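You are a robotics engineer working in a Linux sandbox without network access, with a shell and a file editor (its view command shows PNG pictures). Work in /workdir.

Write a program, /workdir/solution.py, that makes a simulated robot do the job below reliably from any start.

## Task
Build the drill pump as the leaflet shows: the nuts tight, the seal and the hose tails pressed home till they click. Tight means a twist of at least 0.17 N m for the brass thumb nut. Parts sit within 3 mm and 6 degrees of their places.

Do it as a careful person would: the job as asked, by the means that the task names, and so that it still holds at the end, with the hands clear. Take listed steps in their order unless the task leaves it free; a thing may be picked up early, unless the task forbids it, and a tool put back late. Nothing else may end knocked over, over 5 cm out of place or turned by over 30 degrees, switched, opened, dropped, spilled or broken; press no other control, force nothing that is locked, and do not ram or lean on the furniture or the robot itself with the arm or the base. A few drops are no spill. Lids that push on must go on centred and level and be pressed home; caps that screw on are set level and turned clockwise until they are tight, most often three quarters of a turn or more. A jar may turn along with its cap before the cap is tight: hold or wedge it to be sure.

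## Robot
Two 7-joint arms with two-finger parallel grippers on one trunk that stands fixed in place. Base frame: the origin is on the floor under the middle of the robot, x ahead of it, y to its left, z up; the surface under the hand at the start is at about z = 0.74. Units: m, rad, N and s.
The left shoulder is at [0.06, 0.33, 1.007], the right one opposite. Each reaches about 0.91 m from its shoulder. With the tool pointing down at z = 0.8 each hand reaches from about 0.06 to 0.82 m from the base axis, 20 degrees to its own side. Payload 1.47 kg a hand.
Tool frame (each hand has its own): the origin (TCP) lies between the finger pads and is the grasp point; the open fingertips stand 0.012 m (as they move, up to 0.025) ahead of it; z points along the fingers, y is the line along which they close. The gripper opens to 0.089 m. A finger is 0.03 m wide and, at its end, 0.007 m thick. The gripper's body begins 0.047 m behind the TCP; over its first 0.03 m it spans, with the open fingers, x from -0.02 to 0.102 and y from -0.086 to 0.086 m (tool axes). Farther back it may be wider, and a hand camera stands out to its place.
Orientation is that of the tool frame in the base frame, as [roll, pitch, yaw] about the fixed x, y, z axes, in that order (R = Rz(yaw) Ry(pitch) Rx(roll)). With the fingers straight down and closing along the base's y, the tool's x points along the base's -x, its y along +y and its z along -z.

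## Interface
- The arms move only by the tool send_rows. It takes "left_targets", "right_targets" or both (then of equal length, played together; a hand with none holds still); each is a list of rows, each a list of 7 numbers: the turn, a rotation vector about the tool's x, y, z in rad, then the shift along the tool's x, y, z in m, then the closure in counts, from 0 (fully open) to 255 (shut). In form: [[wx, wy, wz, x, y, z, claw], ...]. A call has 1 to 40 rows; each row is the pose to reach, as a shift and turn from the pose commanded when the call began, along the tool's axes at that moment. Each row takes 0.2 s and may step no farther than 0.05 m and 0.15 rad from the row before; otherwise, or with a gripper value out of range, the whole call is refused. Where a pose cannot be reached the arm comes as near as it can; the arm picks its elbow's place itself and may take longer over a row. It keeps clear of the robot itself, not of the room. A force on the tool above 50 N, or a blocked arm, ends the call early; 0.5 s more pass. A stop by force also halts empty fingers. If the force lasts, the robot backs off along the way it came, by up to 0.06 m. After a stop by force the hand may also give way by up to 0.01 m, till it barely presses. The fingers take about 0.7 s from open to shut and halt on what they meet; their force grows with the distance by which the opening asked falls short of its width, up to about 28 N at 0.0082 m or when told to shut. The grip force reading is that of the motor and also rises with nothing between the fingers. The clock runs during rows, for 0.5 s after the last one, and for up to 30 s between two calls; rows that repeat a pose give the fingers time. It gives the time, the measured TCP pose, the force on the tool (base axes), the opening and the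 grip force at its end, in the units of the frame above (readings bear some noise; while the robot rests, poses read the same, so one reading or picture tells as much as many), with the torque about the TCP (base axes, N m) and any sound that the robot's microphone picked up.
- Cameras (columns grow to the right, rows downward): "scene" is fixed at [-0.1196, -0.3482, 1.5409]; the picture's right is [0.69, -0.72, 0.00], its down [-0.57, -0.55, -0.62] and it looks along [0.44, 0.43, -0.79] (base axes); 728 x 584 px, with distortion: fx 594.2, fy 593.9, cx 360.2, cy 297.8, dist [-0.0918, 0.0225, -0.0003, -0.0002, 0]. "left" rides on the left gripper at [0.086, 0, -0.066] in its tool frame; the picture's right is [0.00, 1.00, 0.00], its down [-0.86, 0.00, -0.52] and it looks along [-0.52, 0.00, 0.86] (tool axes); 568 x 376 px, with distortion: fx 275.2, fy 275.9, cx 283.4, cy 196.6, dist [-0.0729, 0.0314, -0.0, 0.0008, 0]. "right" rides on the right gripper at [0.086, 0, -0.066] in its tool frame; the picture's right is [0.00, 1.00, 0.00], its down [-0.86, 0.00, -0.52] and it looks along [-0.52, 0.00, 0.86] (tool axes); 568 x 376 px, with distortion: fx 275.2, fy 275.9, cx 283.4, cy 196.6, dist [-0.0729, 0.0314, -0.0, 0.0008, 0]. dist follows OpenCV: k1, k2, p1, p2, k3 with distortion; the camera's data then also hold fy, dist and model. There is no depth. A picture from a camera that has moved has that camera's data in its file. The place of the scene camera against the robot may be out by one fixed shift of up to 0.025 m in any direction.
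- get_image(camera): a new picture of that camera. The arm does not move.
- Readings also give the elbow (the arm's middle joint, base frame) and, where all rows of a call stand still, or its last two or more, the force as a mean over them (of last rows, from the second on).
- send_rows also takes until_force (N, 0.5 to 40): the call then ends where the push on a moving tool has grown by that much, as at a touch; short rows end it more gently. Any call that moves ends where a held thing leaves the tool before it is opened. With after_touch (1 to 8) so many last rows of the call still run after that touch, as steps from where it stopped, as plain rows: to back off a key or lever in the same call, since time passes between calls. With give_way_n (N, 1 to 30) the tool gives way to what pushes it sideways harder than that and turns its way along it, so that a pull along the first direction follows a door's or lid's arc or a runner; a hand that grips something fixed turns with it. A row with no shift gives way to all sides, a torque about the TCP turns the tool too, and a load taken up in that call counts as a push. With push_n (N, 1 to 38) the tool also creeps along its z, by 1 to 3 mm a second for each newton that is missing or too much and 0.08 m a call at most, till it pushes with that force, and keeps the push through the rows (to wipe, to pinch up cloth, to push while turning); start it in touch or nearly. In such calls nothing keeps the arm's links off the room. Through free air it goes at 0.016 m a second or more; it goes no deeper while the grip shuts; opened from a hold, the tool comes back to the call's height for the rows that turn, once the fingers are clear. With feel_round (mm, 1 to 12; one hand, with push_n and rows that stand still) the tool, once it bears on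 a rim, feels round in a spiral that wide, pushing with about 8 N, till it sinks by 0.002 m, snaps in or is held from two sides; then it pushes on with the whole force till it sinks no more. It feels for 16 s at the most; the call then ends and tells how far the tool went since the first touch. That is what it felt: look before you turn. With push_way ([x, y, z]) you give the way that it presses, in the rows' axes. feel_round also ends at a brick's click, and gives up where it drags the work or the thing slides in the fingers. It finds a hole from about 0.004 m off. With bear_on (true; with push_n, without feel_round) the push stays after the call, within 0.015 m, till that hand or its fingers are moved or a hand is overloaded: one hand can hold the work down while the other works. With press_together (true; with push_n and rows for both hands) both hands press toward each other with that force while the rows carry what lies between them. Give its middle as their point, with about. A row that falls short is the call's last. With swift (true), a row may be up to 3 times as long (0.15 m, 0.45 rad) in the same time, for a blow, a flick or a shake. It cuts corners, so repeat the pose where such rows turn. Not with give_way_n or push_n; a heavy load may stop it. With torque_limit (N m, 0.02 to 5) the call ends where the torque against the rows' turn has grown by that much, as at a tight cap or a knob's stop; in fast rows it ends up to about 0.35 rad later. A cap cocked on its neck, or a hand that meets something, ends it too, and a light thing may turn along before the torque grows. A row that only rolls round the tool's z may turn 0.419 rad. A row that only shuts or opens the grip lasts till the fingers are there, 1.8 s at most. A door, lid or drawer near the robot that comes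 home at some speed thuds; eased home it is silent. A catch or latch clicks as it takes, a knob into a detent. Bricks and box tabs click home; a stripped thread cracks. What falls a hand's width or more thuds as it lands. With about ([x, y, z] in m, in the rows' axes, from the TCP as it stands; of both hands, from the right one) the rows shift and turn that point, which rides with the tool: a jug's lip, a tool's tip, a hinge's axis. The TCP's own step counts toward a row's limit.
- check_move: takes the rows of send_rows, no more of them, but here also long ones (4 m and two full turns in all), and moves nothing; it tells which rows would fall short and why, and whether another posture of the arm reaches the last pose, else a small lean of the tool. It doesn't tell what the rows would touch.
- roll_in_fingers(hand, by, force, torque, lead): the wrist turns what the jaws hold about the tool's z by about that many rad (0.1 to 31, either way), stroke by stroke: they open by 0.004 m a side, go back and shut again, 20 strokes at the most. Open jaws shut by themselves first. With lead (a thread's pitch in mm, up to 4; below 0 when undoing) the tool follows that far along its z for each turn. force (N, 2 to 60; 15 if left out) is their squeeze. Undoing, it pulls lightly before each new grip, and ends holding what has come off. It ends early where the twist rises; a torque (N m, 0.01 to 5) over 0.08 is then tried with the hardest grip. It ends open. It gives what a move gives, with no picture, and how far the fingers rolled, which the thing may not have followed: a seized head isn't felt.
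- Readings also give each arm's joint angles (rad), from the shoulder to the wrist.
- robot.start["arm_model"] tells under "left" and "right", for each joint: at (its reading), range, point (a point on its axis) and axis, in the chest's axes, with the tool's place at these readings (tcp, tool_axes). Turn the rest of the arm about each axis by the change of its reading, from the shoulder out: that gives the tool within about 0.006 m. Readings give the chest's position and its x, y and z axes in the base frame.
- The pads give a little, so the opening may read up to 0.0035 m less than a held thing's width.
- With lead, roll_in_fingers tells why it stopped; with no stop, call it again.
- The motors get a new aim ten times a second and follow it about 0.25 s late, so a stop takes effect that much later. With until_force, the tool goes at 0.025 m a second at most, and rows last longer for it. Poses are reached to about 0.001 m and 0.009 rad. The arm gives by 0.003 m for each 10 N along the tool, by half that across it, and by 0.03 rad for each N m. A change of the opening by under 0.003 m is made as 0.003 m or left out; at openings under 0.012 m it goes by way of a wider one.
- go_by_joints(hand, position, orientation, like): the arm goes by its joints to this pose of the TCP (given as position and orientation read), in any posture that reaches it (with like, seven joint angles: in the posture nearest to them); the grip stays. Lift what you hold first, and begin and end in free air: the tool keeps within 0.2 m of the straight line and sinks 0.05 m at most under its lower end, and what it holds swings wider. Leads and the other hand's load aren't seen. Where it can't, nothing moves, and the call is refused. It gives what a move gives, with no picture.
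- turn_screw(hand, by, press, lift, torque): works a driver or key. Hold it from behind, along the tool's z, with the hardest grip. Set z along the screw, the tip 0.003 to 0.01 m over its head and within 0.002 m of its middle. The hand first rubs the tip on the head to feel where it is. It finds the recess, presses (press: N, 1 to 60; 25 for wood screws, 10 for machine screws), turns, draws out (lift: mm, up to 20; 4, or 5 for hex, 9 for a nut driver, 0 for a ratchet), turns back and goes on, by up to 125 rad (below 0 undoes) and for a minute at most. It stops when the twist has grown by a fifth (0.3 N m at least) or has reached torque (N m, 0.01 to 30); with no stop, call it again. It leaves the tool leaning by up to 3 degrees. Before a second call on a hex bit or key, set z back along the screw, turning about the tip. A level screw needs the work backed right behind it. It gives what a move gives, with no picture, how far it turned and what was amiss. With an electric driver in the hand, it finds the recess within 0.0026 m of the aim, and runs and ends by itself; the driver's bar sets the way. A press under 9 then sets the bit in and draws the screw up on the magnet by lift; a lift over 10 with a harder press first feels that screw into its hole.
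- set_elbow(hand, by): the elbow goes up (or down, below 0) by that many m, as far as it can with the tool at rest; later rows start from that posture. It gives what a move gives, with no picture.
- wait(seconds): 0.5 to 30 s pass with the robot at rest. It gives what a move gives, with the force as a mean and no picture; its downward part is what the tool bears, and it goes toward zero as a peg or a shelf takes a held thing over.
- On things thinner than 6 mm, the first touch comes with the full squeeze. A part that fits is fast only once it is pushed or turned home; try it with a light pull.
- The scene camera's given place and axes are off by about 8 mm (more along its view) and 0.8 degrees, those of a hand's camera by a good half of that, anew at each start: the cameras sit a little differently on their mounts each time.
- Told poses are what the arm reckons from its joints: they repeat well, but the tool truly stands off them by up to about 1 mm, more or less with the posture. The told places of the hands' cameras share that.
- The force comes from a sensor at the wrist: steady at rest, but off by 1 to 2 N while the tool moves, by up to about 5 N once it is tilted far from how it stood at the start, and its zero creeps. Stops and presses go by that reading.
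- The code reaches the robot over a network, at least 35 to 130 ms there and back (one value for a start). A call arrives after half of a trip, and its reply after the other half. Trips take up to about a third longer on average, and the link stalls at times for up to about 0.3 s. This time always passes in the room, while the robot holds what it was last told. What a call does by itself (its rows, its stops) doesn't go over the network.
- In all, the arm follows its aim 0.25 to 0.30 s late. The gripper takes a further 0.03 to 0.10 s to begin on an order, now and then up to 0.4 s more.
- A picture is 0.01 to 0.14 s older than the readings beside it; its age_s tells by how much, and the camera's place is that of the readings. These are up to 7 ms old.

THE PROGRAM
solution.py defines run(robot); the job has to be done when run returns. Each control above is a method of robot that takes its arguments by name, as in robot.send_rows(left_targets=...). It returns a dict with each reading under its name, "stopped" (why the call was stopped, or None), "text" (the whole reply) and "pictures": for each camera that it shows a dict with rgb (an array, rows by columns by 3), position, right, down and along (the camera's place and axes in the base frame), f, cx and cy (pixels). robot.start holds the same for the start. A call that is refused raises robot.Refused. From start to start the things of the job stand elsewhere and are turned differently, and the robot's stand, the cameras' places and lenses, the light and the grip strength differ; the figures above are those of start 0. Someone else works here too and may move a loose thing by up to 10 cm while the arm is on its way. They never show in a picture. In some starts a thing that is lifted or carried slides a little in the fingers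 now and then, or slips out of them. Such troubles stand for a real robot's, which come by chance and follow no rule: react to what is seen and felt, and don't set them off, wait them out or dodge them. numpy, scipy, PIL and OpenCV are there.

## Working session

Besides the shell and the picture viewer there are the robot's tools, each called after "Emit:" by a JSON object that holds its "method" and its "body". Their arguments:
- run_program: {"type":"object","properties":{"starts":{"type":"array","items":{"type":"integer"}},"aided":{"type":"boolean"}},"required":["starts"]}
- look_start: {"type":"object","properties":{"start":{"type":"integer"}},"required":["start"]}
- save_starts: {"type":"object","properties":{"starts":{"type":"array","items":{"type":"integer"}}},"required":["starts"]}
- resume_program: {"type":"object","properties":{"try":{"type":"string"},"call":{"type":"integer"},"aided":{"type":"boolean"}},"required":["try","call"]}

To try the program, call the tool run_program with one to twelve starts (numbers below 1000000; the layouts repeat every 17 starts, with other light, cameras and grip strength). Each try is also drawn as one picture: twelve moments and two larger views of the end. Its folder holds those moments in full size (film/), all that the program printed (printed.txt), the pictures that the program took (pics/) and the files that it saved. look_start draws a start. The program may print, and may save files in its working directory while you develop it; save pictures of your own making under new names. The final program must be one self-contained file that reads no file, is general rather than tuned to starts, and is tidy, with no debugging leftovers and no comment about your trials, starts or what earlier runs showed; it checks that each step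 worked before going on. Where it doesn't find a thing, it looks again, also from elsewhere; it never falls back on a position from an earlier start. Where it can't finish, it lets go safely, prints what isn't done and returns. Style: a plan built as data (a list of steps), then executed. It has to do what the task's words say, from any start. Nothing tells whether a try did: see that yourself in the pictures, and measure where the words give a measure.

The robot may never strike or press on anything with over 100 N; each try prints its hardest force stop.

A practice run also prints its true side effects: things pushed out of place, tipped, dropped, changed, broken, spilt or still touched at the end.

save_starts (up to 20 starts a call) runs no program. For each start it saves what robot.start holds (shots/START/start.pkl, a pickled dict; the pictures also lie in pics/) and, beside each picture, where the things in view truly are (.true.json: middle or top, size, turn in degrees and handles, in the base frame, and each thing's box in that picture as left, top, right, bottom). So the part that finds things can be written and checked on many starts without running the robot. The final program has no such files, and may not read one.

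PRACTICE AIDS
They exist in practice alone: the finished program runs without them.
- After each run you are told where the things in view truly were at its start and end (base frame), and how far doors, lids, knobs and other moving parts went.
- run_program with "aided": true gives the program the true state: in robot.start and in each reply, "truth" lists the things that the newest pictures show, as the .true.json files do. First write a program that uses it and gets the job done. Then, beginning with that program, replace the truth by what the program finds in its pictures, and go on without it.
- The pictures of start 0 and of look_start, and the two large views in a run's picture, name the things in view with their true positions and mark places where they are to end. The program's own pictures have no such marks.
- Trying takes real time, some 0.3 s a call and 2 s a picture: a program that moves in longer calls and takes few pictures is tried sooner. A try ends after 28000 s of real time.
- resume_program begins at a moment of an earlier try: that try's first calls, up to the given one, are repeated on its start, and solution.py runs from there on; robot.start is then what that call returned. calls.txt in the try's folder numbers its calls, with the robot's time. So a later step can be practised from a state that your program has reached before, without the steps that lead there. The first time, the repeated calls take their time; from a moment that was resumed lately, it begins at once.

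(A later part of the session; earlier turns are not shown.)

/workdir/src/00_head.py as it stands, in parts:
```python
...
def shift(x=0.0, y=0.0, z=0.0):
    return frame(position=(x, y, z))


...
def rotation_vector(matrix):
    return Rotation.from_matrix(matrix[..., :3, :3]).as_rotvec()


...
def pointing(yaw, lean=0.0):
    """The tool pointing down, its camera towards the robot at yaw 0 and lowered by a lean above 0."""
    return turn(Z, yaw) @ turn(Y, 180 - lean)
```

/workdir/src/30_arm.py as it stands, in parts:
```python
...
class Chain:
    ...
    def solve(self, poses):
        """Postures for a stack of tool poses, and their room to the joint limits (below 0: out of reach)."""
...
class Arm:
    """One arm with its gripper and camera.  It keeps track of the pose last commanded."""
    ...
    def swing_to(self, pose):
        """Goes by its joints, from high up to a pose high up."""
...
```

Emit:
{"method": "run_program", "body": {"starts": [21,22,23,24,25,26,27], "aided": true}}

```text
start 21: the program ran to its end; ended at 97 s after 64 calls; force stops 0; side effects: none; picture: runs/020_start21/film.png
truly, at the start (base frame, m): pump rotor middle [0.532, 0.072, 0.791], turned -107.0 degrees; pump vane middle [0.29, 0.32, 0.764], turned 0.0 degrees; pump vane middle [0.29, 0.275, 0.764], turned 0.0 degrees; pump vane middle [0.29, 0.23, 0.764], turned 0.0 degrees; pump vane middle [0.29, 0.185, 0.764], turned 0.0 degrees; pump gasket middle [0.477, -0.135, 0.763], turned -90.0 degrees; pump cover middle [0.512, 0.269, 0.763], turned -105.0 degrees; brass thumb nut middle [0.554, -0.032, 0.761], turned 151.0 degrees; brass thumb nut middle [0.295, 0.089, 0.761], turned 75.0 degrees; brass thumb nut middle [0.209, -0.157, 0.751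], turned 89.0 degrees; shaft seal middle [0.356, 0.354, 0.758], turned -142.0 degrees; hose tail middle [0.321, -0.039, 0.764], turned 87.0 degrees; hose tail middle [0.385, -0.108, 0.764], turned 36.0 degrees; pump body middle [0.426, 0.07, 0.784], turned -90.0 degrees; pump parts board middle [0.39, 0.07, 0.753], turned -90.0 degrees; chalk reel middle [0.495, -0.316, 0.794], turned -78.0 degrees
truly, at the end (base frame, m): pump rotor middle [0.532, 0.072, 0.791], turned -107.0 degrees; pump vane middle [0.29, 0.32, 0.764], turned 0.0 degrees; pump vane middle [0.29, 0.275, 0.764], turned 0.0 degrees; pump vane middle [0.29, 0.23, 0.764], turned 0.0 degrees; pump vane middle [0.29, 0.185, 0.764], turned 0.0 degrees; pump gasket middle [0.477, -0.135, 0.763], turned -90.0 degrees; pump cover middle [0.512, 0.269, 0.763], turned -105.0 degrees; brass thumb nut middle [0.554, -0.032, 0.761], turned 151.0 degrees; brass thumb nut middle [0.295, 0.089, 0.761], turned 75.0 degrees; brass thumb nut middle [0.209, -0.157, 0.751], turned 89.0 degrees; shaft seal middle [0.356, 0.354, 0.758], turned -142.0 degrees; hose tail middle [0.321, -0.039, 0.764], turned 87.0 degrees; hose tail middle [0.385, -0.108, 0.764], turned 36.0 degrees; pump body middle [0.426, 0.07, 0.784], turned -90.0 degrees; earplug box middle [0.375, -0.315, 0.791], turned -98.0 degrees; pump parts board middle [0.39, 0.07, 0.753], turned -90.0 degrees
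left [ 170. -162.  911.] [ 0.51  0.06 -0.86] the left arm was refused: it found no way there; nothing moved
 ok via upright
the left arm did not get through: None
time 97.0 26

start 22: the program ran to its end; ended at 104 s after 64 calls; force stops 0; side effects: none; picture: runs/020_start22/film.png
truly, at the start (base frame, m): pump rotor middle [0.37, 0.167, 0.791], turned -170.0 degrees; pump vane middle [0.29, 0.22, 0.764], turned 0.0 degrees; pump vane middle [0.29, 0.175, 0.764], turned 0.0 degrees; pump vane middle [0.29, 0.13, 0.764], turned 0.0 degrees; pump vane middle [0.29, 0.085, 0.764], turned 0.0 degrees; pump gasket middle [0.477, -0.235, 0.763], turned -90.0 degrees; pump cover middle [0.541, 0.2, 0.763], turned -123.0 degrees; brass thumb nut middle [0.549, -0.076, 0.761], turned -44.0 degrees; brass thumb nut middle [0.272, 0.015, 0.761], turned -105.0 degrees; brass thumb nut middle [0.278, -0.029, 0.761], turned -63.0 degrees; shaft seal middle [0.531, 0.022, 0.758], turned 141.0 degrees; hose tail middle [0.546, -0.136, 0.764], turned 117.0 degrees; hose tail middle [0.28, -0.14, 0.764], turned 47.0 degrees; pump body middle [0.426, -0.03, 0.784], turned -90.0 degrees; pump parts board middle [0.39, -0.03, 0.753], turned -90.0 degrees; blue work t-shirt middle [0.449, 0.406, 0.79], its own corners (two of the hem, then the upper outer ends) [[0.406, 0.308, 0.746], [0.425, 0.34, 0.745], [0.489, 0.31, 0.774], [0.474, 0.31, 0.748]], the middle of its top edge [0.47, 0.465, 0.822], 12% lying open
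truly, at the end (base frame, m): pump rotor middle [0.37, 0.167, 0.791], turned -170.0 degrees; pump vane middle [0.29, 0.22, 0.764], turned 0.0 degrees; pump vane middle [0.29, 0.175, 0.764], turned 0.0 degrees; pump vane middle [0.29, 0.13, 0.764], turned 0.0 degrees; pump vane middle [0.29, 0.085, 0.764], turned 0.0 degrees; pump gasket middle [0.477, -0.235, 0.763], turned -90.0 degrees; pump cover middle [0.541, 0.2, 0.763], turned -123.0 degrees; brass thumb nut middle [0.549, -0.076, 0.761], turned -44.0 degrees; brass thumb nut middle [0.278, -0.029, 0.761], turned -63.0 degrees; shaft seal middle [0.531, 0.022, 0.758], turned 141.0 degrees; hose tail middle [0.546, -0.136, 0.764], turned 117.0 degrees; hose tail middle [0.28, -0.14, 0.764], turned 47.0 degrees; pump parts board middle [0.39, -0.03, 0.753], turned -90.0 degrees; pump body middle [0.426, -0.03, 0.784], turned -90.0 degrees; earplug box middle [0.375, -0.415, 0.791], turned -98.0 degrees; blue work t-shirt middle [0.449, 0.406, 0.79], its own corners (two of the hem, then the upper outer ends) [[0.406, 0.308, 0.746], [0.425, 0.34, 0.745], [0.489, 0.31, 0.774], [0.474, 0.31, 0.748]], the middle of its top edge [0.47, 0.465, 0.822], 12% lying open
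time 104.2 27

start 23: the program ran to its end; ended at 104 s after 64 calls; force stops 0; side effects: none; picture: runs/020_start23/film.png
truly, at the start (base frame, m): pump rotor middle [0.328, 0.183, 0.791], turned 9.0 degrees; pump vane middle [0.39, 0.27, 0.764], turned 0.0 degrees; pump vane middle [0.39, 0.225, 0.764], turned 0.0 degrees; pump vane middle [0.39, 0.18, 0.764], turned 0.0 degrees; pump vane middle [0.39, 0.135, 0.764], turned 0.0 degrees; pump gasket middle [0.577, -0.185, 0.763], turned -90.0 degrees; pump cover middle [0.595, 0.262, 0.763], turned 143.0 degrees; brass thumb nut middle [0.651, -0.025, 0.761], turned 55.0 degrees; brass thumb nut middle [0.348, -0.22, 0.761], turned -90.0 degrees; brass thumb nut middle [0.384, -0.006, 0.761], turned 31.0 degrees; shaft seal middle [0.466, 0.295, 0.758], turned 163.0 degrees; hose tail middle [0.419, -0.076, 0.764], turned 1.0 degrees; hose tail middle [0.358, -0.068, 0.764], turned -116.0 degrees; pump body middle [0.526, 0.02, 0.784], turned -90.0 degrees; pump parts board middle [0.49, 0.02, 0.753], turned -90.0 degrees; earplug box middle [0.475, -0.365, 0.791], turned -98.0 degrees
truly, at the end (base frame, m): pump rotor middle [0.328, 0.183, 0.791], turned 9.0 degrees; pump vane middle [0.39, 0.27, 0.764], turned 0.0 degrees; pump vane middle [0.39, 0.225, 0.764], turned 0.0 degrees; pump vane middle [0.39, 0.18, 0.764], turned 0.0 degrees; pump vane middle [0.39, 0.135, 0.764], turned 0.0 degrees; pump gasket middle [0.577, -0.185, 0.763], turned -90.0 degrees; pump cover middle [0.595, 0.262, 0.763], turned 143.0 degrees; brass thumb nut middle [0.651, -0.025, 0.761], turned 55.0 degrees; brass thumb nut middle [0.348, -0.22, 0.761], turned -90.0 degrees; brass thumb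 nut middle [0.384, -0.006, 0.761], turned 31.0 degrees; shaft seal middle [0.466, 0.295, 0.758], turned 163.0 degrees; hose tail middle [0.419, -0.076, 0.764], turned 1.0 degrees; hose tail middle [0.358, -0.068, 0.764], turned -116.0 degrees; pump parts board middle [0.49, 0.02, 0.753], turned -90.0 degrees; pump body middle [0.526, 0.02, 0.784], turned -90.0 degrees; earplug box middle [0.475, -0.365, 0.791], turned -98.0 degrees
time 103.5 27

start 24: the program ran to its end; ended at 99 s after 64 calls; force stops 0; side effects: none; picture: runs/020_start24/film.png
truly, at the start (base frame, m): pump rotor middle [0.284, 0.138, 0.791], turned 89.0 degrees; pump vane middle [0.34, 0.27, 0.764], turned 0.0 degrees; pump vane middle [0.34, 0.225, 0.764], turned 0.0 degrees; pump vane middle [0.34, 0.18, 0.764], turned 0.0 degrees; pump vane middle [0.34, 0.135, 0.764], turned 0.0 degrees; pump gasket middle [0.527, -0.185, 0.763], turned -90.0 degrees; pump cover middle [0.59, 0.199, 0.763], turned 125.0 degrees; brass thumb nut middle [0.359, 0.1, 0.761], turned -112.0 degrees; brass thumb nut middle [0.281, -0.173, 0.761], turned -2.0 degrees; brass thumb nut middle [0.339, -0.17, 0.761], turned 37.0 degrees; shaft seal middle [0.284, 0.308, 0.755], turned 22.0 degrees; hose tail middle [0.28, -0.064, 0.764], turned 99.0 degrees; hose tail middle [0.312, 0.027, 0.764], turned -80.0 degrees; pump body middle [0.476, 0.02, 0.784], turned -90.0 degrees; earplug box middle [0.425, -0.365, 0.791], turned -98.0 degrees; pump parts board middle [0.44, 0.02, 0.753], turned -90.0 degrees
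truly, at the end (base frame, m): pump rotor middle [0.284, 0.138, 0.791], turned 89.0 degrees; pump vane middle [0.34, 0.27, 0.764], turned 0.0 degrees; pump vane middle [0.34, 0.225, 0.764], turned 0.0 degrees; pump vane middle [0.34, 0.18, 0.764], turned 0.0 degrees; pump vane middle [0.34, 0.135, 0.764], turned 0.0 degrees; pump gasket middle [0.527, -0.185, 0.763], turned -90.0 degrees; pump cover middle [0.59, 0.199, 0.763], turned 125.0 degrees; brass thumb nut middle [0.359, 0.1, 0.761], turned -112.0 degrees; brass thumb nut middle [0.281, -0.173, 0.761], turned -2.0 degrees; brass thumb nut middle [0.339, -0.17, 0.761], turned 37.0 degrees; shaft seal middle [0.284, 0.308, 0.755], turned 22.0 degrees; hose tail middle [0.28, -0.064, 0.764], turned 99.0 degrees; hose tail middle [0.312, 0.027, 0.764], turned -80.0 degrees; pump parts board middle [0.44, 0.02, 0.753], turned -90.0 degrees; pump body middle [0.476, 0.02, 0.784], turned -90.0 degrees; blue work t-shirt middle [0.499, 0.457, 0.79], its own corners (two of the hem, then the upper outer ends) [[0.456, 0.358, 0.746], [0.474, 0.39, 0.745], [0.539, 0.36, 0.774], [0.524, 0.36, 0.748]], the middle of its top edge [0.52, 0.516, 0.822], 12% lying open
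time 99.1 27

start 25: the program ran to its end; ended at 99 s after 64 calls; force stops 0; side effects: none; picture: runs/020_start25/film.png
truly, at the start (base frame, m): pump rotor middle [0.336, -0.012, 0.791], turned 114.0 degrees; pump vane middle [0.39, 0.27, 0.764], turned 0.0 degrees; pump vane middle [0.39, 0.225, 0.764], turned 0.0 degrees; pump vane middle [0.39, 0.18, 0.764], turned 0.0 degrees; pump vane middle [0.39, 0.135, 0.764], turned 0.0 degrees; pump gasket middle [0.577, -0.185, 0.763], turned -90.0 degrees; pump cover middle [0.588, 0.263, 0.763], turned 33.0 degrees; brass thumb nut middle [0.635, 0.0, 0.761], turned -8.0 degrees; brass thumb nut middle [0.428, -0.238, 0.761], turned 20.0 degrees; brass thumb nut middle [0.34, -0.229, 0.761], turned -151.0 degrees; shaft seal middle [0.627, 0.084, 0.758], turned -20.0 degrees; hose tail middle [0.369, 0.051, 0.765], turned -91.0 degrees; hose tail middle [0.703, -0.188, 0.752], turned 133.0 degrees; pump body middle [0.526, 0.02, 0.784], turned -90.0 degrees; earplug box middle [0.475, -0.365, 0.791], turned -98.0 degrees; pump parts board middle [0.49, 0.02, 0.753], turned -90.0 degrees
truly, at the end (base frame, m): pump rotor middle [0.336, -0.012, 0.791], turned 114.0 degrees; pump vane middle [0.39, 0.27, 0.764], turned 0.0 degrees; pump vane middle [0.39, 0.225, 0.764], turned 0.0 degrees; pump vane middle [0.39, 0.18, 0.764], turned 0.0 degrees; pump vane middle [0.39, 0.135, 0.764], turned 0.0 degrees; pump gasket middle [0.577, -0.185, 0.763], turned -90.0 degrees; pump cover middle [0.588, 0.263, 0.763], turned 33.0 degrees; brass thumb nut middle [0.635, 0.0, 0.761], turned -8.0 degrees; brass thumb nut middle [0.428, -0.238, 0.761], turned 20.0 degrees; brass thumb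 nut middle [0.34, -0.229, 0.761], turned -151.0 degrees; shaft seal middle [0.627, 0.084, 0.758], turned -20.0 degrees; hose tail middle [0.369, 0.051, 0.765], turned -91.0 degrees; hose tail middle [0.703, -0.188, 0.752], turned 133.0 degrees; chalk reel middle [0.595, -0.366, 0.794], turned -78.0 degrees; steel tray middle [0.775, -0.34, 0.751], turned -90.0 degrees; drill pump leaflet middle [0.864, -0.01, 0.873], turned -84.0 degrees
time 99.2 27

start 26: the program ran to its end; ended at 96 s after 62 calls; force stops 0; side effects: none; picture: runs/020_start26/film.png
truly, at the start (base frame, m): pump rotor middle [0.345, 0.131, 0.791], turned 165.0 degrees; pump vane middle [0.29, 0.17, 0.764], turned 0.0 degrees; pump vane middle [0.29, 0.125, 0.764], turned 0.0 degrees; pump vane middle [0.29, 0.08, 0.764], turned 0.0 degrees; pump vane middle [0.29, 0.035, 0.764], turned 0.0 degrees; pump gasket middle [0.477, -0.285, 0.763], turned -90.0 degrees; pump cover middle [0.499, 0.113, 0.763], turned 78.0 degrees; brass thumb nut middle [0.21, -0.254, 0.751], turned 95.0 degrees; brass thumb nut middle [0.52, -0.074, 0.761], turned 4.0 degrees; brass thumb nut middle [0.526, -0.181, 0.761], turned 51.0 degrees; shaft seal middle [0.284, -0.034, 0.758], turned -137.0 degrees; hose tail middle [0.3, -0.141, 0.765], turned -72.0 degrees; hose tail middle [0.292, -0.255, 0.765], turned -23.0 degrees; pump body middle [0.426, -0.08, 0.784], turned -90.0 degrees; pump parts board middle [0.39, -0.08, 0.753], turned -90.0 degrees; chalk reel middle [0.495, -0.466, 0.794], turned -78.0 degrees
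truly, at the end (base frame, m): pump rotor middle [0.345, 0.131, 0.791], turned 165.0 degrees; pump vane middle [0.29, 0.17, 0.764], turned 0.0 degrees; pump vane middle [0.29, 0.125, 0.764], turned 0.0 degrees; pump vane middle [0.29, 0.08, 0.764], turned 0.0 degrees; pump vane middle [0.29, 0.035, 0.764], turned 0.0 degrees; pump gasket middle [0.477, -0.285, 0.763], turned -90.0 degrees; pump cover middle [0.499, 0.113, 0.763], turned 78.0 degrees; brass thumb nut middle [0.21, -0.254, 0.751], turned 95.0 degrees; brass thumb nut middle [0.52, -0.074, 0.761], turned 4.0 degrees; brass thumb nut middle [0.526, -0.181, 0.761], turned 51.0 degrees; shaft seal middle [0.284, -0.034, 0.758], turned -137.0 degrees; hose tail middle [0.3, -0.141, 0.765], turned -72.0 degrees; hose tail middle [0.292, -0.255, 0.765], turned -23.0 degrees; pump parts board middle [0.39, -0.08, 0.753], turned -90.0 degrees; pump body middle [0.426, -0.08, 0.784], turned -90.0 degrees; earplug box middle [0.375, -0.465, 0.791], turned -98.0 degrees
the left arm did not get through: None
time 95.7 26

start 27: the program ran to its end; ended at 98 s after 64 calls; force stops 0; side effects: none; picture: runs/020_start27/film.png
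truly, at the start (base frame, m): pump rotor middle [0.315, -0.066, 0.791], turned -96.0 degrees; pump vane middle [0.34, 0.22, 0.764], turned 0.0 degrees; pump vane middle [0.34, 0.175, 0.764], turned 0.0 degrees; pump vane middle [0.34, 0.13, 0.764], turned 0.0 degrees; pump vane middle [0.34, 0.085, 0.764], turned 0.0 degrees; pump gasket middle [0.527, -0.235, 0.763], turned -90.0 degrees; pump cover middle [0.598, 0.203, 0.763], turned 12.0 degrees; brass thumb nut middle [0.597, 0.051, 0.761], turned -153.0 degrees; brass thumb nut middle [0.259, -0.259, 0.751], turned 89.0 degrees; brass thumb nut middle [0.351, -0.222, 0.761], turned -118.0 degrees; shaft seal middle [0.276, 0.065, 0.758], turned -177.0 degrees; hose tail middle [0.341, 0.011, 0.764], turned -9.0 degrees; hose tail middle [0.6, -0.106, 0.764], turned -111.0 degrees; pump body middle [0.476, -0.03, 0.784], turned -90.0 degrees; pump parts board middle [0.44, -0.03, 0.753], turned -90.0 degrees; earplug box middle [0.425, -0.415, 0.791], turned -98.0 degrees
truly, at the end (base frame, m): pump rotor middle [0.315, -0.066, 0.791], turned -96.0 degrees; pump vane middle [0.34, 0.22, 0.764], turned 0.0 degrees; pump vane middle [0.34, 0.175, 0.764], turned 0.0 degrees; pump vane middle [0.34, 0.13, 0.764], turned 0.0 degrees; pump vane middle [0.34, 0.085, 0.764], turned 0.0 degrees; pump gasket middle [0.527, -0.235, 0.763], turned -90.0 degrees; pump cover middle [0.598, 0.203, 0.763], turned 12.0 degrees; brass thumb nut middle [0.597, 0.051, 0.761], turned -153.0 degrees; brass thumb nut middle [0.259, -0.259, 0.751], turned 89.0 degrees; brass thumb nut middle [0.351, -0.222, 0.761], turned -118.0 degrees; shaft seal middle [0.276, 0.065, 0.758], turned -177.0 degrees; hose tail middle [0.341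, 0.011, 0.764], turned -9.0 degrees; hose tail middle [0.6, -0.106, 0.764], turned -111.0 degrees; pump body middle [0.476, -0.03, 0.784], turned -90.0 degrees; pump parts board middle [0.44, -0.03, 0.753], turned -90.0 degrees; drill pump leaflet middle [0.858, -0.036, 0.873], turned -93.0 degrees
time 98.1 27
```

```bash
cd /workdir; ls -la --time-style=full-iso runs/020*/data.pkl; cat runs/020*/printed.txt; df -h . | tail -1
```

```text
-rw-r--r-- 1 agent agent 16738339 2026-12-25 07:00:46.068425263 +0000 runs/020_start21/data.pkl
-rw-r--r-- 1 agent agent 17381960 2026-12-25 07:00:50.428425447 +0000 runs/020_start22/data.pkl
-rw-r--r-- 1 agent agent 17382008 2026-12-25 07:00:48.952425385 +0000 runs/020_start23/data.pkl
-rw-r--r-- 1 agent agent 17381800 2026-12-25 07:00:48.120425350 +0000 runs/020_start24/data.pkl
-rw-r--r-- 1 agent agent 17380989 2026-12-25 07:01:08.396426205 +0000 runs/020_start25/data.pkl
-rw-r--r-- 1 agent agent 16737422 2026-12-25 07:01:07.312426159 +0000 runs/020_start26/data.pkl
-rw-r--r-- 1 agent agent 17381162 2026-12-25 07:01:04.852426055 +0000 runs/020_start27/data.pkl
left [ 170. -162.  911.] [ 0.51  0.06 -0.86] the left arm was refused: it found no way there; nothing moved
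 ok via upright
the left arm did not get through: None
time 97.0 26
time 104.2 27
time 103.5 27
time 99.1 27
time 99.2 27
the left arm did not get through: None
time 95.7 26
time 98.1 27
/dev/vda        252G  2.0G   80G   3% /
```

Emit:
{"method": "run_program", "body": {"starts": [28,29,30,31,32,33,34], "aided": true}}

```text
start 28: the program ran to its end; ended at 98 s after 66 calls; force stops 0; side effects: none; picture: runs/021_start28/film.png
truly, at the start (base frame, m): pump rotor middle [0.525, 0.17, 0.796], turned -90.0 degrees; pump vane middle [0.44, 0.27, 0.764], turned 0.0 degrees; pump vane middle [0.44, 0.225, 0.764], turned 0.0 degrees; pump vane middle [0.44, 0.18, 0.764], turned 0.0 degrees; pump vane middle [0.44, 0.135, 0.764], turned 0.0 degrees; pump gasket middle [0.627, -0.185, 0.763], turned -90.0 degrees; pump cover middle [0.665, 0.229, 0.763], turned 158.0 degrees; brass thumb nut middle [0.413, -0.025, 0.761], turned -21.0 degrees; brass thumb nut middle [0.521, -0.241, 0.761], turned 175.0 degrees; brass thumb nut middle [0.449, -0.198, 0.761], turned 37.0 degrees; shaft seal middle [0.367, 0.223, 0.755], turned -121.0 degrees; hose tail middle [0.432, 0.044, 0.764], turned 98.0 degrees; hose tail middle [0.349, -0.186, 0.752], turned 177.0 degrees; blue work t-shirt middle [0.599, 0.457, 0.79], its own corners (two of the hem, then the upper outer ends) [[0.556, 0.358, 0.746], [0.574, 0.39, 0.745], [0.639, 0.36, 0.774], [0.624, 0.36, 0.748]], the middle of its top edge [0.62, 0.516, 0.822], 12% lying open; pump parts board middle [0.54, 0.02, 0.753], turned -90.0 degrees; pump body middle [0.576, 0.02, 0.784], turned -90.0 degrees
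truly, at the end (base frame, m): pump rotor middle [0.525, 0.17, 0.796], turned -90.0 degrees; pump vane middle [0.44, 0.27, 0.764], turned 0.0 degrees; pump vane middle [0.44, 0.225, 0.764], turned 0.0 degrees; pump vane middle [0.44, 0.18, 0.764], turned 0.0 degrees; pump vane middle [0.44, 0.135, 0.764], turned 0.0 degrees; pump gasket middle [0.627, -0.185, 0.763], turned -90.0 degrees; pump cover middle [0.665, 0.229, 0.763], turned 158.0 degrees; brass thumb nut middle [0.413, -0.025, 0.761], turned -21.0 degrees; brass thumb nut middle [0.521, -0.241, 0.761], turned 175.0 degrees; brass thumb nut middle [0.449, -0.198, 0.761], turned 37.0 degrees; shaft seal middle [0.367, 0.223, 0.755], turned -121.0 degrees; hose tail middle [0.432, 0.044, 0.764], turned 98.0 degrees; hose tail middle [0.349, -0.186, 0.752], turned 177.0 degrees; earplug box middle [0.525, -0.365, 0.791], turned -98.0 degrees; pump parts board middle [0.54, 0.02, 0.753], turned -90.0 degrees; pump body middle [0.576, 0.02, 0.784], turned -90.0 degrees
right [ 314. -203.  911.] [ 0.46  0.23 -0.86] the right arm was refused: it found no way there; nothing moved
 ok via upright
time 98.2 27

start 29: the program ran to its end; ended at 99 s after 66 calls; force stops 0; side effects: none; picture: runs/021_start29/film.png
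truly, at the start (base frame, m): pump rotor middle [0.471, 0.209, 0.791], turned 71.0 degrees; pump vane middle [0.39, 0.22, 0.764], turned 0.0 degrees; pump vane middle [0.39, 0.175, 0.764], turned 0.0 degrees; pump vane middle [0.39, 0.13, 0.764], turned 0.0 degrees; pump vane middle [0.39, 0.085, 0.764], turned 0.0 degrees; pump gasket middle [0.577, -0.235, 0.763], turned -90.0 degrees; pump cover middle [0.654, 0.187, 0.764], turned 110.0 degrees; brass thumb nut middle [0.362, -0.085, 0.761], turned -45.0 degrees; brass thumb nut middle [0.328, -0.194, 0.761], turned -122.0 degrees; brass thumb nut middle [0.387, -0.147, 0.761], turned 178.0 degrees; shaft seal middle [0.411, 0.043, 0.758], turned -5.0 degrees; hose tail middle [0.395, -0.23, 0.764], turned -154.0 degrees; hose tail middle [0.308, -0.297, 0.754], turned -149.0 degrees; pump body middle [0.526, -0.03, 0.784], turned -90.0 degrees; pump parts board middle [0.49, -0.03, 0.753], turned -90.0 degrees; blue work t-shirt middle [0.549, 0.407, 0.79], its own corners (two of the hem, then the upper outer ends) [[0.506, 0.308, 0.746], [0.524, 0.34, 0.745], [0.589, 0.31, 0.774], [0.574, 0.31, 0.748]], the middle of its top edge [0.57, 0.466, 0.822], 12% lying open
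truly, at the end (base frame, m): pump rotor middle [0.471, 0.209, 0.791], turned 71.0 degrees; pump vane middle [0.39, 0.22, 0.764], turned 0.0 degrees; pump vane middle [0.39, 0.175, 0.764], turned 0.0 degrees; pump vane middle [0.39, 0.13, 0.764], turned 0.0 degrees; pump vane middle [0.39, 0.085, 0.764], turned 0.0 degrees; pump gasket middle [0.577, -0.235, 0.763], turned -90.0 degrees; pump cover middle [0.654, 0.187, 0.764], turned 110.0 degrees; brass thumb nut middle [0.362, -0.085, 0.761], turned -45.0 degrees; brass thumb nut middle [0.328, -0.194, 0.761], turned -122.0 degrees; brass thumb nut middle [0.387, -0.147, 0.761], turned 178.0 degrees; shaft seal middle [0.411, 0.043, 0.758], turned -5.0 degrees; hose tail middle [0.395, -0.23, 0.764], turned -154.0 degrees; hose tail middle [0.308, -0.297, 0.754], turned -149.0 degrees; earplug box middle [0.475, -0.415, 0.791], turned -98.0 degrees; pump parts board middle [0.49, -0.03, 0.753], turned -90.0 degrees; pump body middle [0.526, -0.03, 0.784], turned -90.0 degrees
left [ 270. -305.  911.] [ 0.5   0.1  -0.86] the left arm was refused: it found no way there; nothing moved
 ok via upright
time 98.5 27

start 30: the program ran to its end; ended at 103 s after 66 calls; force stops 0; side effects: none; picture: runs/021_start30/film.png
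truly, at the start (base frame, m): pump rotor middle [0.544, 0.237, 0.791], turned 136.0 degrees; pump vane middle [0.39, 0.32, 0.764], turned 0.0 degrees; pump vane middle [0.39, 0.275, 0.764], turned 0.0 degrees; pump vane middle [0.39, 0.23, 0.764], turned 0.0 degrees; pump vane middle [0.39, 0.185, 0.764], turned 0.0 degrees; pump gasket middle [0.577, -0.135, 0.763], turned -90.0 degrees; pump cover middle [0.658, 0.179, 0.763], turned 171.0 degrees; brass thumb nut middle [0.365, 0.121, 0.761], turned 143.0 degrees; brass thumb nut middle [0.396, -0.063, 0.761], turned 5.0 degrees; brass thumb nut middle [0.416, 0.035, 0.761], turned -60.0 degrees; shaft seal middle [0.328, 0.272, 0.758], turned 93.0 degrees; hose tail middle [0.358, 0.073, 0.764], turned 43.0 degrees; hose tail middle [0.491, -0.13, 0.764], turned 53.0 degrees; earplug box middle [0.475, -0.315, 0.791], turned -98.0 degrees; pump body middle [0.526, 0.07, 0.784], turned -90.0 degrees; pump parts board middle [0.49, 0.07, 0.753], turned -90.0 degrees
truly, at the end (base frame, m): pump rotor middle [0.544, 0.237, 0.791], turned 136.0 degrees; pump vane middle [0.39, 0.32, 0.764], turned 0.0 degrees; pump vane middle [0.39, 0.275, 0.764], turned 0.0 degrees; pump vane middle [0.39, 0.23, 0.764], turned 0.0 degrees; pump vane middle [0.39, 0.185, 0.764], turned 0.0 degrees; pump gasket middle [0.577, -0.135, 0.763], turned -90.0 degrees; pump cover middle [0.658, 0.179, 0.763], turned 171.0 degrees; brass thumb nut middle [0.365, 0.121, 0.761], turned 143.0 degrees; brass thumb nut middle [0.396, -0.063, 0.761], turned 5.0 degrees; brass thumb nut middle [0.416, 0.035, 0.761], turned -60.0 degrees; shaft seal middle [0.328, 0.272, 0.758], turned 93.0 degrees; hose tail middle [0.358, 0.073, 0.764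], turned 43.0 degrees; hose tail middle [0.491, -0.13, 0.764], turned 53.0 degrees; earplug box middle [0.475, -0.315, 0.791], turned -98.0 degrees; chalk reel middle [0.595, -0.316, 0.794], turned -78.0 degrees; pump body middle [0.526, 0.07, 0.784], turned -90.0 degrees
left [290. 280. 911.] [ 0.5  -0.11 -0.86] the left arm was refused: it found no way there; nothing moved
 ok via upright
time 103.0 27

start 31: the program ran to its end; ended at 97 s after 64 calls; force stops 0; side effects: none; picture: runs/021_start31/film.png
truly, at the start (base frame, m): pump rotor middle [0.425, 0.22, 0.796], turned -90.0 degrees; pump vane middle [0.34, 0.32, 0.764], turned 0.0 degrees; pump vane middle [0.34, 0.275, 0.764], turned 0.0 degrees; pump vane middle [0.34, 0.23, 0.764], turned 0.0 degrees; pump vane middle [0.34, 0.185, 0.764], turned 0.0 degrees; pump gasket middle [0.527, -0.135, 0.763], turned -90.0 degrees; pump cover middle [0.572, 0.32, 0.763], turned -169.0 degrees; brass thumb nut middle [0.279, -0.029, 0.761], turned 3.0 degrees; brass thumb nut middle [0.289, 0.067, 0.761], turned -161.0 degrees; brass thumb nut middle [0.352, 0.04, 0.761], turned 118.0 degrees; shaft seal middle [0.28, 0.232, 0.758], turned -165.0 degrees; hose tail middle [0.313, -0.174, 0.764], turned 146.0 degrees; hose tail middle [0.579, 0.073, 0.764], turned 113.0 degrees; pump body middle [0.476, 0.07, 0.784], turned -90.0 degrees; pump parts board middle [0.44, 0.07, 0.753], turned -90.0 degrees; blue work t-shirt middle [0.499, 0.507, 0.79], its own corners (two of the hem, then the upper outer ends) [[0.456, 0.408, 0.746], [0.474, 0.44, 0.745], [0.539, 0.41, 0.774], [0.524, 0.41, 0.748]], the middle of its top edge [0.52, 0.566, 0.822], 12% lying open
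truly, at the end (base frame, m): pump rotor middle [0.425, 0.22, 0.796], turned -90.0 degrees; pump vane middle [0.34, 0.32, 0.764], turned 0.0 degrees; pump vane middle [0.34, 0.275, 0.764], turned 0.0 degrees; pump vane middle [0.34, 0.23, 0.764], turned 0.0 degrees; pump vane middle [0.34, 0.185, 0.764], turned 0.0 degrees; pump gasket middle [0.527, -0.135, 0.763], turned -90.0 degrees; pump cover middle [0.572, 0.32, 0.763], turned -169.0 degrees; brass thumb nut middle [0.279, -0.029, 0.761], turned 3.0 degrees; brass thumb nut middle [0.289, 0.067, 0.761], turned -161.0 degrees; brass thumb nut middle [0.352, 0.04, 0.761], turned 118.0 degrees; shaft seal middle [0.28, 0.232, 0.758], turned -165.0 degrees; hose tail middle [0.313, -0.174, 0.764], turned 146.0 degrees; hose tail middle [0.579, 0.073, 0.764], turned 113.0 degrees; earplug box middle [0.425, -0.315, 0.791], turned -98.0 degrees; chalk reel middle [0.545, -0.316, 0.794], turned -78.0 degrees; folded blue work t-shirt middle [0.454, -0.399, 0.769], turned -89.0 degrees
time 97.3 27

start 32: the program ran to its end; ended at 97 s after 64 calls; force stops 0; side effects: none; picture: runs/021_start32/film.png
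truly, at the start (base frame, m): pump rotor middle [0.581, -0.131, 0.782], turned 13.0 degrees; pump vane middle [0.29, 0.22, 0.764], turned 0.0 degrees; pump vane middle [0.29, 0.175, 0.764], turned 0.0 degrees; pump vane middle [0.29, 0.13, 0.764], turned 0.0 degrees; pump vane middle [0.29, 0.085, 0.764], turned 0.0 degrees; pump gasket middle [0.477, -0.235, 0.763], turned -90.0 degrees; pump cover middle [0.506, 0.145, 0.763], turned 76.0 degrees; brass thumb nut middle [0.255, -0.051, 0.761], turned 151.0 degrees; brass thumb nut middle [0.53, 0.006, 0.761], turned 7.0 degrees; brass thumb nut middle [0.228, -0.18, 0.761], turned -63.0 degrees; shaft seal middle [0.387, 0.245, 0.758], turned 100.0 degrees; hose tail middle [0.528, -0.043, 0.764], turned 35.0 degrees; hose tail middle [0.316, -0.029, 0.764], turned 65.0 degrees; pump body middle [0.426, -0.03, 0.784], turned -90.0 degrees; earplug box middle [0.375, -0.415, 0.791], turned -98.0 degrees; chalk reel middle [0.495, -0.416, 0.794], turned -78.0 degrees
truly, at the end (base frame, m): pump rotor middle [0.581, -0.131, 0.782], turned 13.0 degrees; pump vane middle [0.29, 0.22, 0.764], turned 0.0 degrees; pump vane middle [0.29, 0.175, 0.764], turned 0.0 degrees; pump vane middle [0.29, 0.13, 0.764], turned 0.0 degrees; pump vane middle [0.29, 0.085, 0.764], turned 0.0 degrees; pump gasket middle [0.477, -0.235, 0.763], turned -90.0 degrees; pump cover middle [0.506, 0.145, 0.763], turned 76.0 degrees; brass thumb nut middle [0.255, -0.051, 0.761], turned 151.0 degrees; brass thumb nut middle [0.53, 0.006, 0.761], turned 7.0 degrees; brass thumb nut middle [0.228, -0.18, 0.761], turned -63.0 degrees; shaft seal middle [0.387, 0.245, 0.758], turned 100.0 degrees; hose tail middle [0.528, -0.043, 0.764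], turned 35.0 degrees; hose tail middle [0.316, -0.029, 0.764], turned 65.0 degrees; pump body middle [0.426, -0.03, 0.784], turned -90.0 degrees; pump parts board middle [0.39, -0.03, 0.753], turned -90.0 degrees; drill pump leaflet middle [0.78, -0.042, 0.873], turned -94.0 degrees
the left arm did not get through: None
time 96.5 27

start 33: the program ran to its end; ended at 101 s after 64 calls; force stops 0; side effects: none; picture: runs/021_start33/film.png
truly, at the start (base frame, m): pump rotor middle [0.431, 0.023, 0.791], turned -152.0 degrees; pump vane middle [0.44, 0.22, 0.764], turned 0.0 degrees; pump vane middle [0.44, 0.175, 0.764], turned 0.0 degrees; pump vane middle [0.44, 0.13, 0.764], turned 0.0 degrees; pump vane middle [0.44, 0.085, 0.764], turned 0.0 degrees; pump gasket middle [0.627, -0.235, 0.763], turned -90.0 degrees; pump cover middle [0.656, 0.178, 0.763], turned -136.0 degrees; brass thumb nut middle [0.694, -0.08, 0.761], turned -40.0 degrees; brass thumb nut middle [0.444, -0.053, 0.761], turned 85.0 degrees; brass thumb nut middle [0.381, -0.048, 0.761], turned 14.0 degrees; shaft seal middle [0.684, 0.062, 0.758], turned 117.0 degrees; hose tail middle [0.481, -0.16, 0.764], turned 47.0 degrees; hose tail middle [0.68, 0.001, 0.764], turned -28.0 degrees; pump body middle [0.576, -0.03, 0.784], turned -90.0 degrees; pump parts board middle [0.54, -0.03, 0.753], turned -90.0 degrees; earplug box middle [0.525, -0.415, 0.791], turned -98.0 degrees
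truly, at the end (base frame, m): pump rotor middle [0.431, 0.023, 0.791], turned -152.0 degrees; pump vane middle [0.44, 0.22, 0.764], turned 0.0 degrees; pump vane middle [0.44, 0.175, 0.764], turned 0.0 degrees; pump vane middle [0.44, 0.13, 0.764], turned 0.0 degrees; pump vane middle [0.44, 0.085, 0.764], turned 0.0 degrees; pump gasket middle [0.627, -0.235, 0.763], turned -90.0 degrees; pump cover middle [0.656, 0.178, 0.763], turned -136.0 degrees; brass thumb nut middle [0.694, -0.08, 0.761], turned -40.0 degrees; brass thumb nut middle [0.444, -0.053, 0.761], turned 85.0 degrees; brass thumb nut middle [0.381, -0.048, 0.761], turned 14.0 degrees; shaft seal middle [0.684, 0.062, 0.758], turned 117.0 degrees; hose tail middle [0.481, -0.16, 0.764], turned 47.0 degrees; hose tail middle [0.68, 0.001, 0.764], turned -28.0 degrees; pump body middle [0.576, -0.03, 0.784], turned -90.0 degrees; pump parts board middle [0.54, -0.03, 0.753], turned -90.0 degrees; earplug box middle [0.525, -0.415, 0.791], turned -98.0 degrees
time 100.7 27

start 34: the program ran to its end; ended at 90 s after 61 calls; force stops 0; side effects: none; picture: runs/021_start34/film.png
truly, at the start (base frame, m): pump rotor middle [0.277, -0.025, 0.791], turned 117.0 degrees; pump vane middle [0.29, 0.27, 0.764], turned 0.0 degrees; pump vane middle [0.29, 0.225, 0.764], turned 0.0 degrees; pump vane middle [0.29, 0.18, 0.764], turned 0.0 degrees; pump vane middle [0.29, 0.135, 0.764], turned 0.0 degrees; pump gasket middle [0.477, -0.185, 0.763], turned -90.0 degrees; pump cover middle [0.541, 0.209, 0.763], turned 65.0 degrees; brass thumb nut middle [0.54, -0.031, 0.761], turned 85.0 degrees; brass thumb nut middle [0.581, 0.014, 0.751], turned 97.0 degrees; brass thumb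 nut middle [0.209, -0.246, 0.751], turned 98.0 degrees; shaft seal middle [0.554, 0.09, 0.758], turned 69.0 degrees; hose tail middle [0.541, -0.075, 0.764], turned 17.0 degrees; hose tail middle [0.298, -0.172, 0.764], turned -110.0 degrees; pump body middle [0.426, 0.02, 0.784], turned -90.0 degrees; pump parts board middle [0.39, 0.02, 0.753], turned -90.0 degrees; chalk reel middle [0.495, -0.366, 0.794], turned -78.0 degrees
truly, at the end (base frame, m): pump rotor middle [0.277, -0.025, 0.791], turned 117.0 degrees; pump vane middle [0.29, 0.27, 0.764], turned 0.0 degrees; pump vane middle [0.29, 0.225, 0.764], turned 0.0 degrees; pump vane middle [0.29, 0.18, 0.764], turned 0.0 degrees; pump vane middle [0.29, 0.135, 0.764], turned 0.0 degrees; pump gasket middle [0.477, -0.185, 0.763], turned -90.0 degrees; pump cover middle [0.541, 0.209, 0.763], turned 65.0 degrees; brass thumb nut middle [0.54, -0.031, 0.761], turned 85.0 degrees; brass thumb nut middle [0.581, 0.014, 0.751], turned 97.0 degrees; brass thumb nut middle [0.209, -0.246, 0.751], turned 98.0 degrees; shaft seal middle [0.554, 0.09, 0.758], turned 69.0 degrees; hose tail middle [0.541, -0.075, 0.764], turned 17.0 degrees; hose tail middle [0.298, -0.172, 0.764], turned -110.0 degrees; earplug box middle [0.375, -0.365, 0.791], turned -98.0 degrees; pump parts board middle [0.39, 0.02, 0.753], turned -90.0 degrees; pump body middle [0.426, 0.02, 0.784], turned -90.0 degrees
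left [ 170. -249.  911.] [ 0.51  0.04 -0.86] the left arm was refused: it found no way there; nothing moved
 again the left arm was refused: it found no way there; nothing moved
time 90.4 25
```

```bash
cd /workdir; cat runs/021*/printed.txt; cut -c1-260 runs/020_start21/calls.txt | sed -n 34,48p; ls runs/020_start21 runs/020_start21/pics | head -20
```

```text
right [ 314. -203.  911.] [ 0.46  0.23 -0.86] the right arm was refused: it found no way there; nothing moved
 ok via upright
time 98.2 27
left [ 270. -305.  911.] [ 0.5   0.1  -0.86] the left arm was refused: it found no way there; nothing moved
 ok via upright
time 98.5 27
left [290. 280. 911.] [ 0.5  -0.11 -0.86] the left arm was refused: it found no way there; nothing moved
 ok via upright
time 103.0 27
time 97.3 27
the left arm did not get through: None
time 96.5 27
time 100.7 27
left [ 170. -249.  911.] [ 0.51  0.04 -0.86] the left arm was refused: it found no way there; nothing moved
 again the left arm was refused: it found no way there; nothing moved
time 90.4 25
34 53.6 s get_image
35 55.8 s send_rows
36 55.9 s get_image
37 57.4 s send_rows
38 59.8 s go_by_joints
39 63.2 s go_by_joints
40 63.3 s get_image
41 66.6 s go_by_joints
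42 66.7 s get_image
43 71.9 s go_by_joints
44 72.1 s get_image
45 74.0 s go_by_joints
46 74.1 s get_image
47 76.5 s go_by_joints
48 76.6 s get_image
runs/020_start21:
calls.txt
data.pkl
film
film.png
pics
printed.txt
solution.py

runs/020_start21/pics:
000_left.json
000_left.png
000_right.json
000_right.png
000_scene.json
000_scene.png
004_left.json
004_left.png
006_left.json
006_left.png
```

```bash
cd /workdir
cat > dev/probe.py <<'E'
import pickle
WIDEST=88.9
def run(robot):
    arms={h:Arm(robot,h) for h in('left','right')}; out=[]
    k=int(abs(robot.start['left_position'][0])*1e4)
    hand,ys={4390:('left',(-300,-250,-200)),4391:('left',(-150,-80,0,80)),4544:('right',(-200,-150,-80,0)),4525:('right',(80,160,240,320))}[min((4390,4391,4544,4525),key=lambda v:abs(v-k-0.01)+(0 if abs(robot.start['left_position'][1]-{4390:.146,4391:.310,4544:.402,4525:.097}[v])<.01 else 999))]
    a=arms[hand]; o=arms['left' if hand=='right' else 'right']
    o.swing_to(shift(250,560*o.side,1020)@pointing(-90*o.side))
    for y in ys:
      for yaw in range(0,360,30):
        U=shift(330,y*0.8,960)@pointing(yaw)
        if a.chain.solve(U[None])[1][0]<0.1: continue
        try: a.swing_to(U)
        except Trouble as x: print(y,yaw,x); continue
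        for x in (205,235,275):
          for lean in (-45,-30,0,30,45):
            P=shift(x,y,765)@pointing(yaw,lean); q,room=a.chain.solve(P[None])
            if room[0]<0.05: continue
            S=inv(a.aim)@P
            r=robot.check_move(**{hand+'_targets':[[*rotation_vector(S).tolist(),*(S[:3,3]/1000).tolist(),0]]})
            out.append(dict(hand=hand,x=x,y=y,yaw=yaw,lean=lean,q=q[0],room=room[0],q0=a.reply[hand+'_joint angles'],text=r['text']))
    pickle.dump(out,open('probe.pkl','wb')); print(hand,len(out))
E
cat src/00_head.py src/30_arm.py dev/probe.py > solution.py
```

```text
(no output)
```

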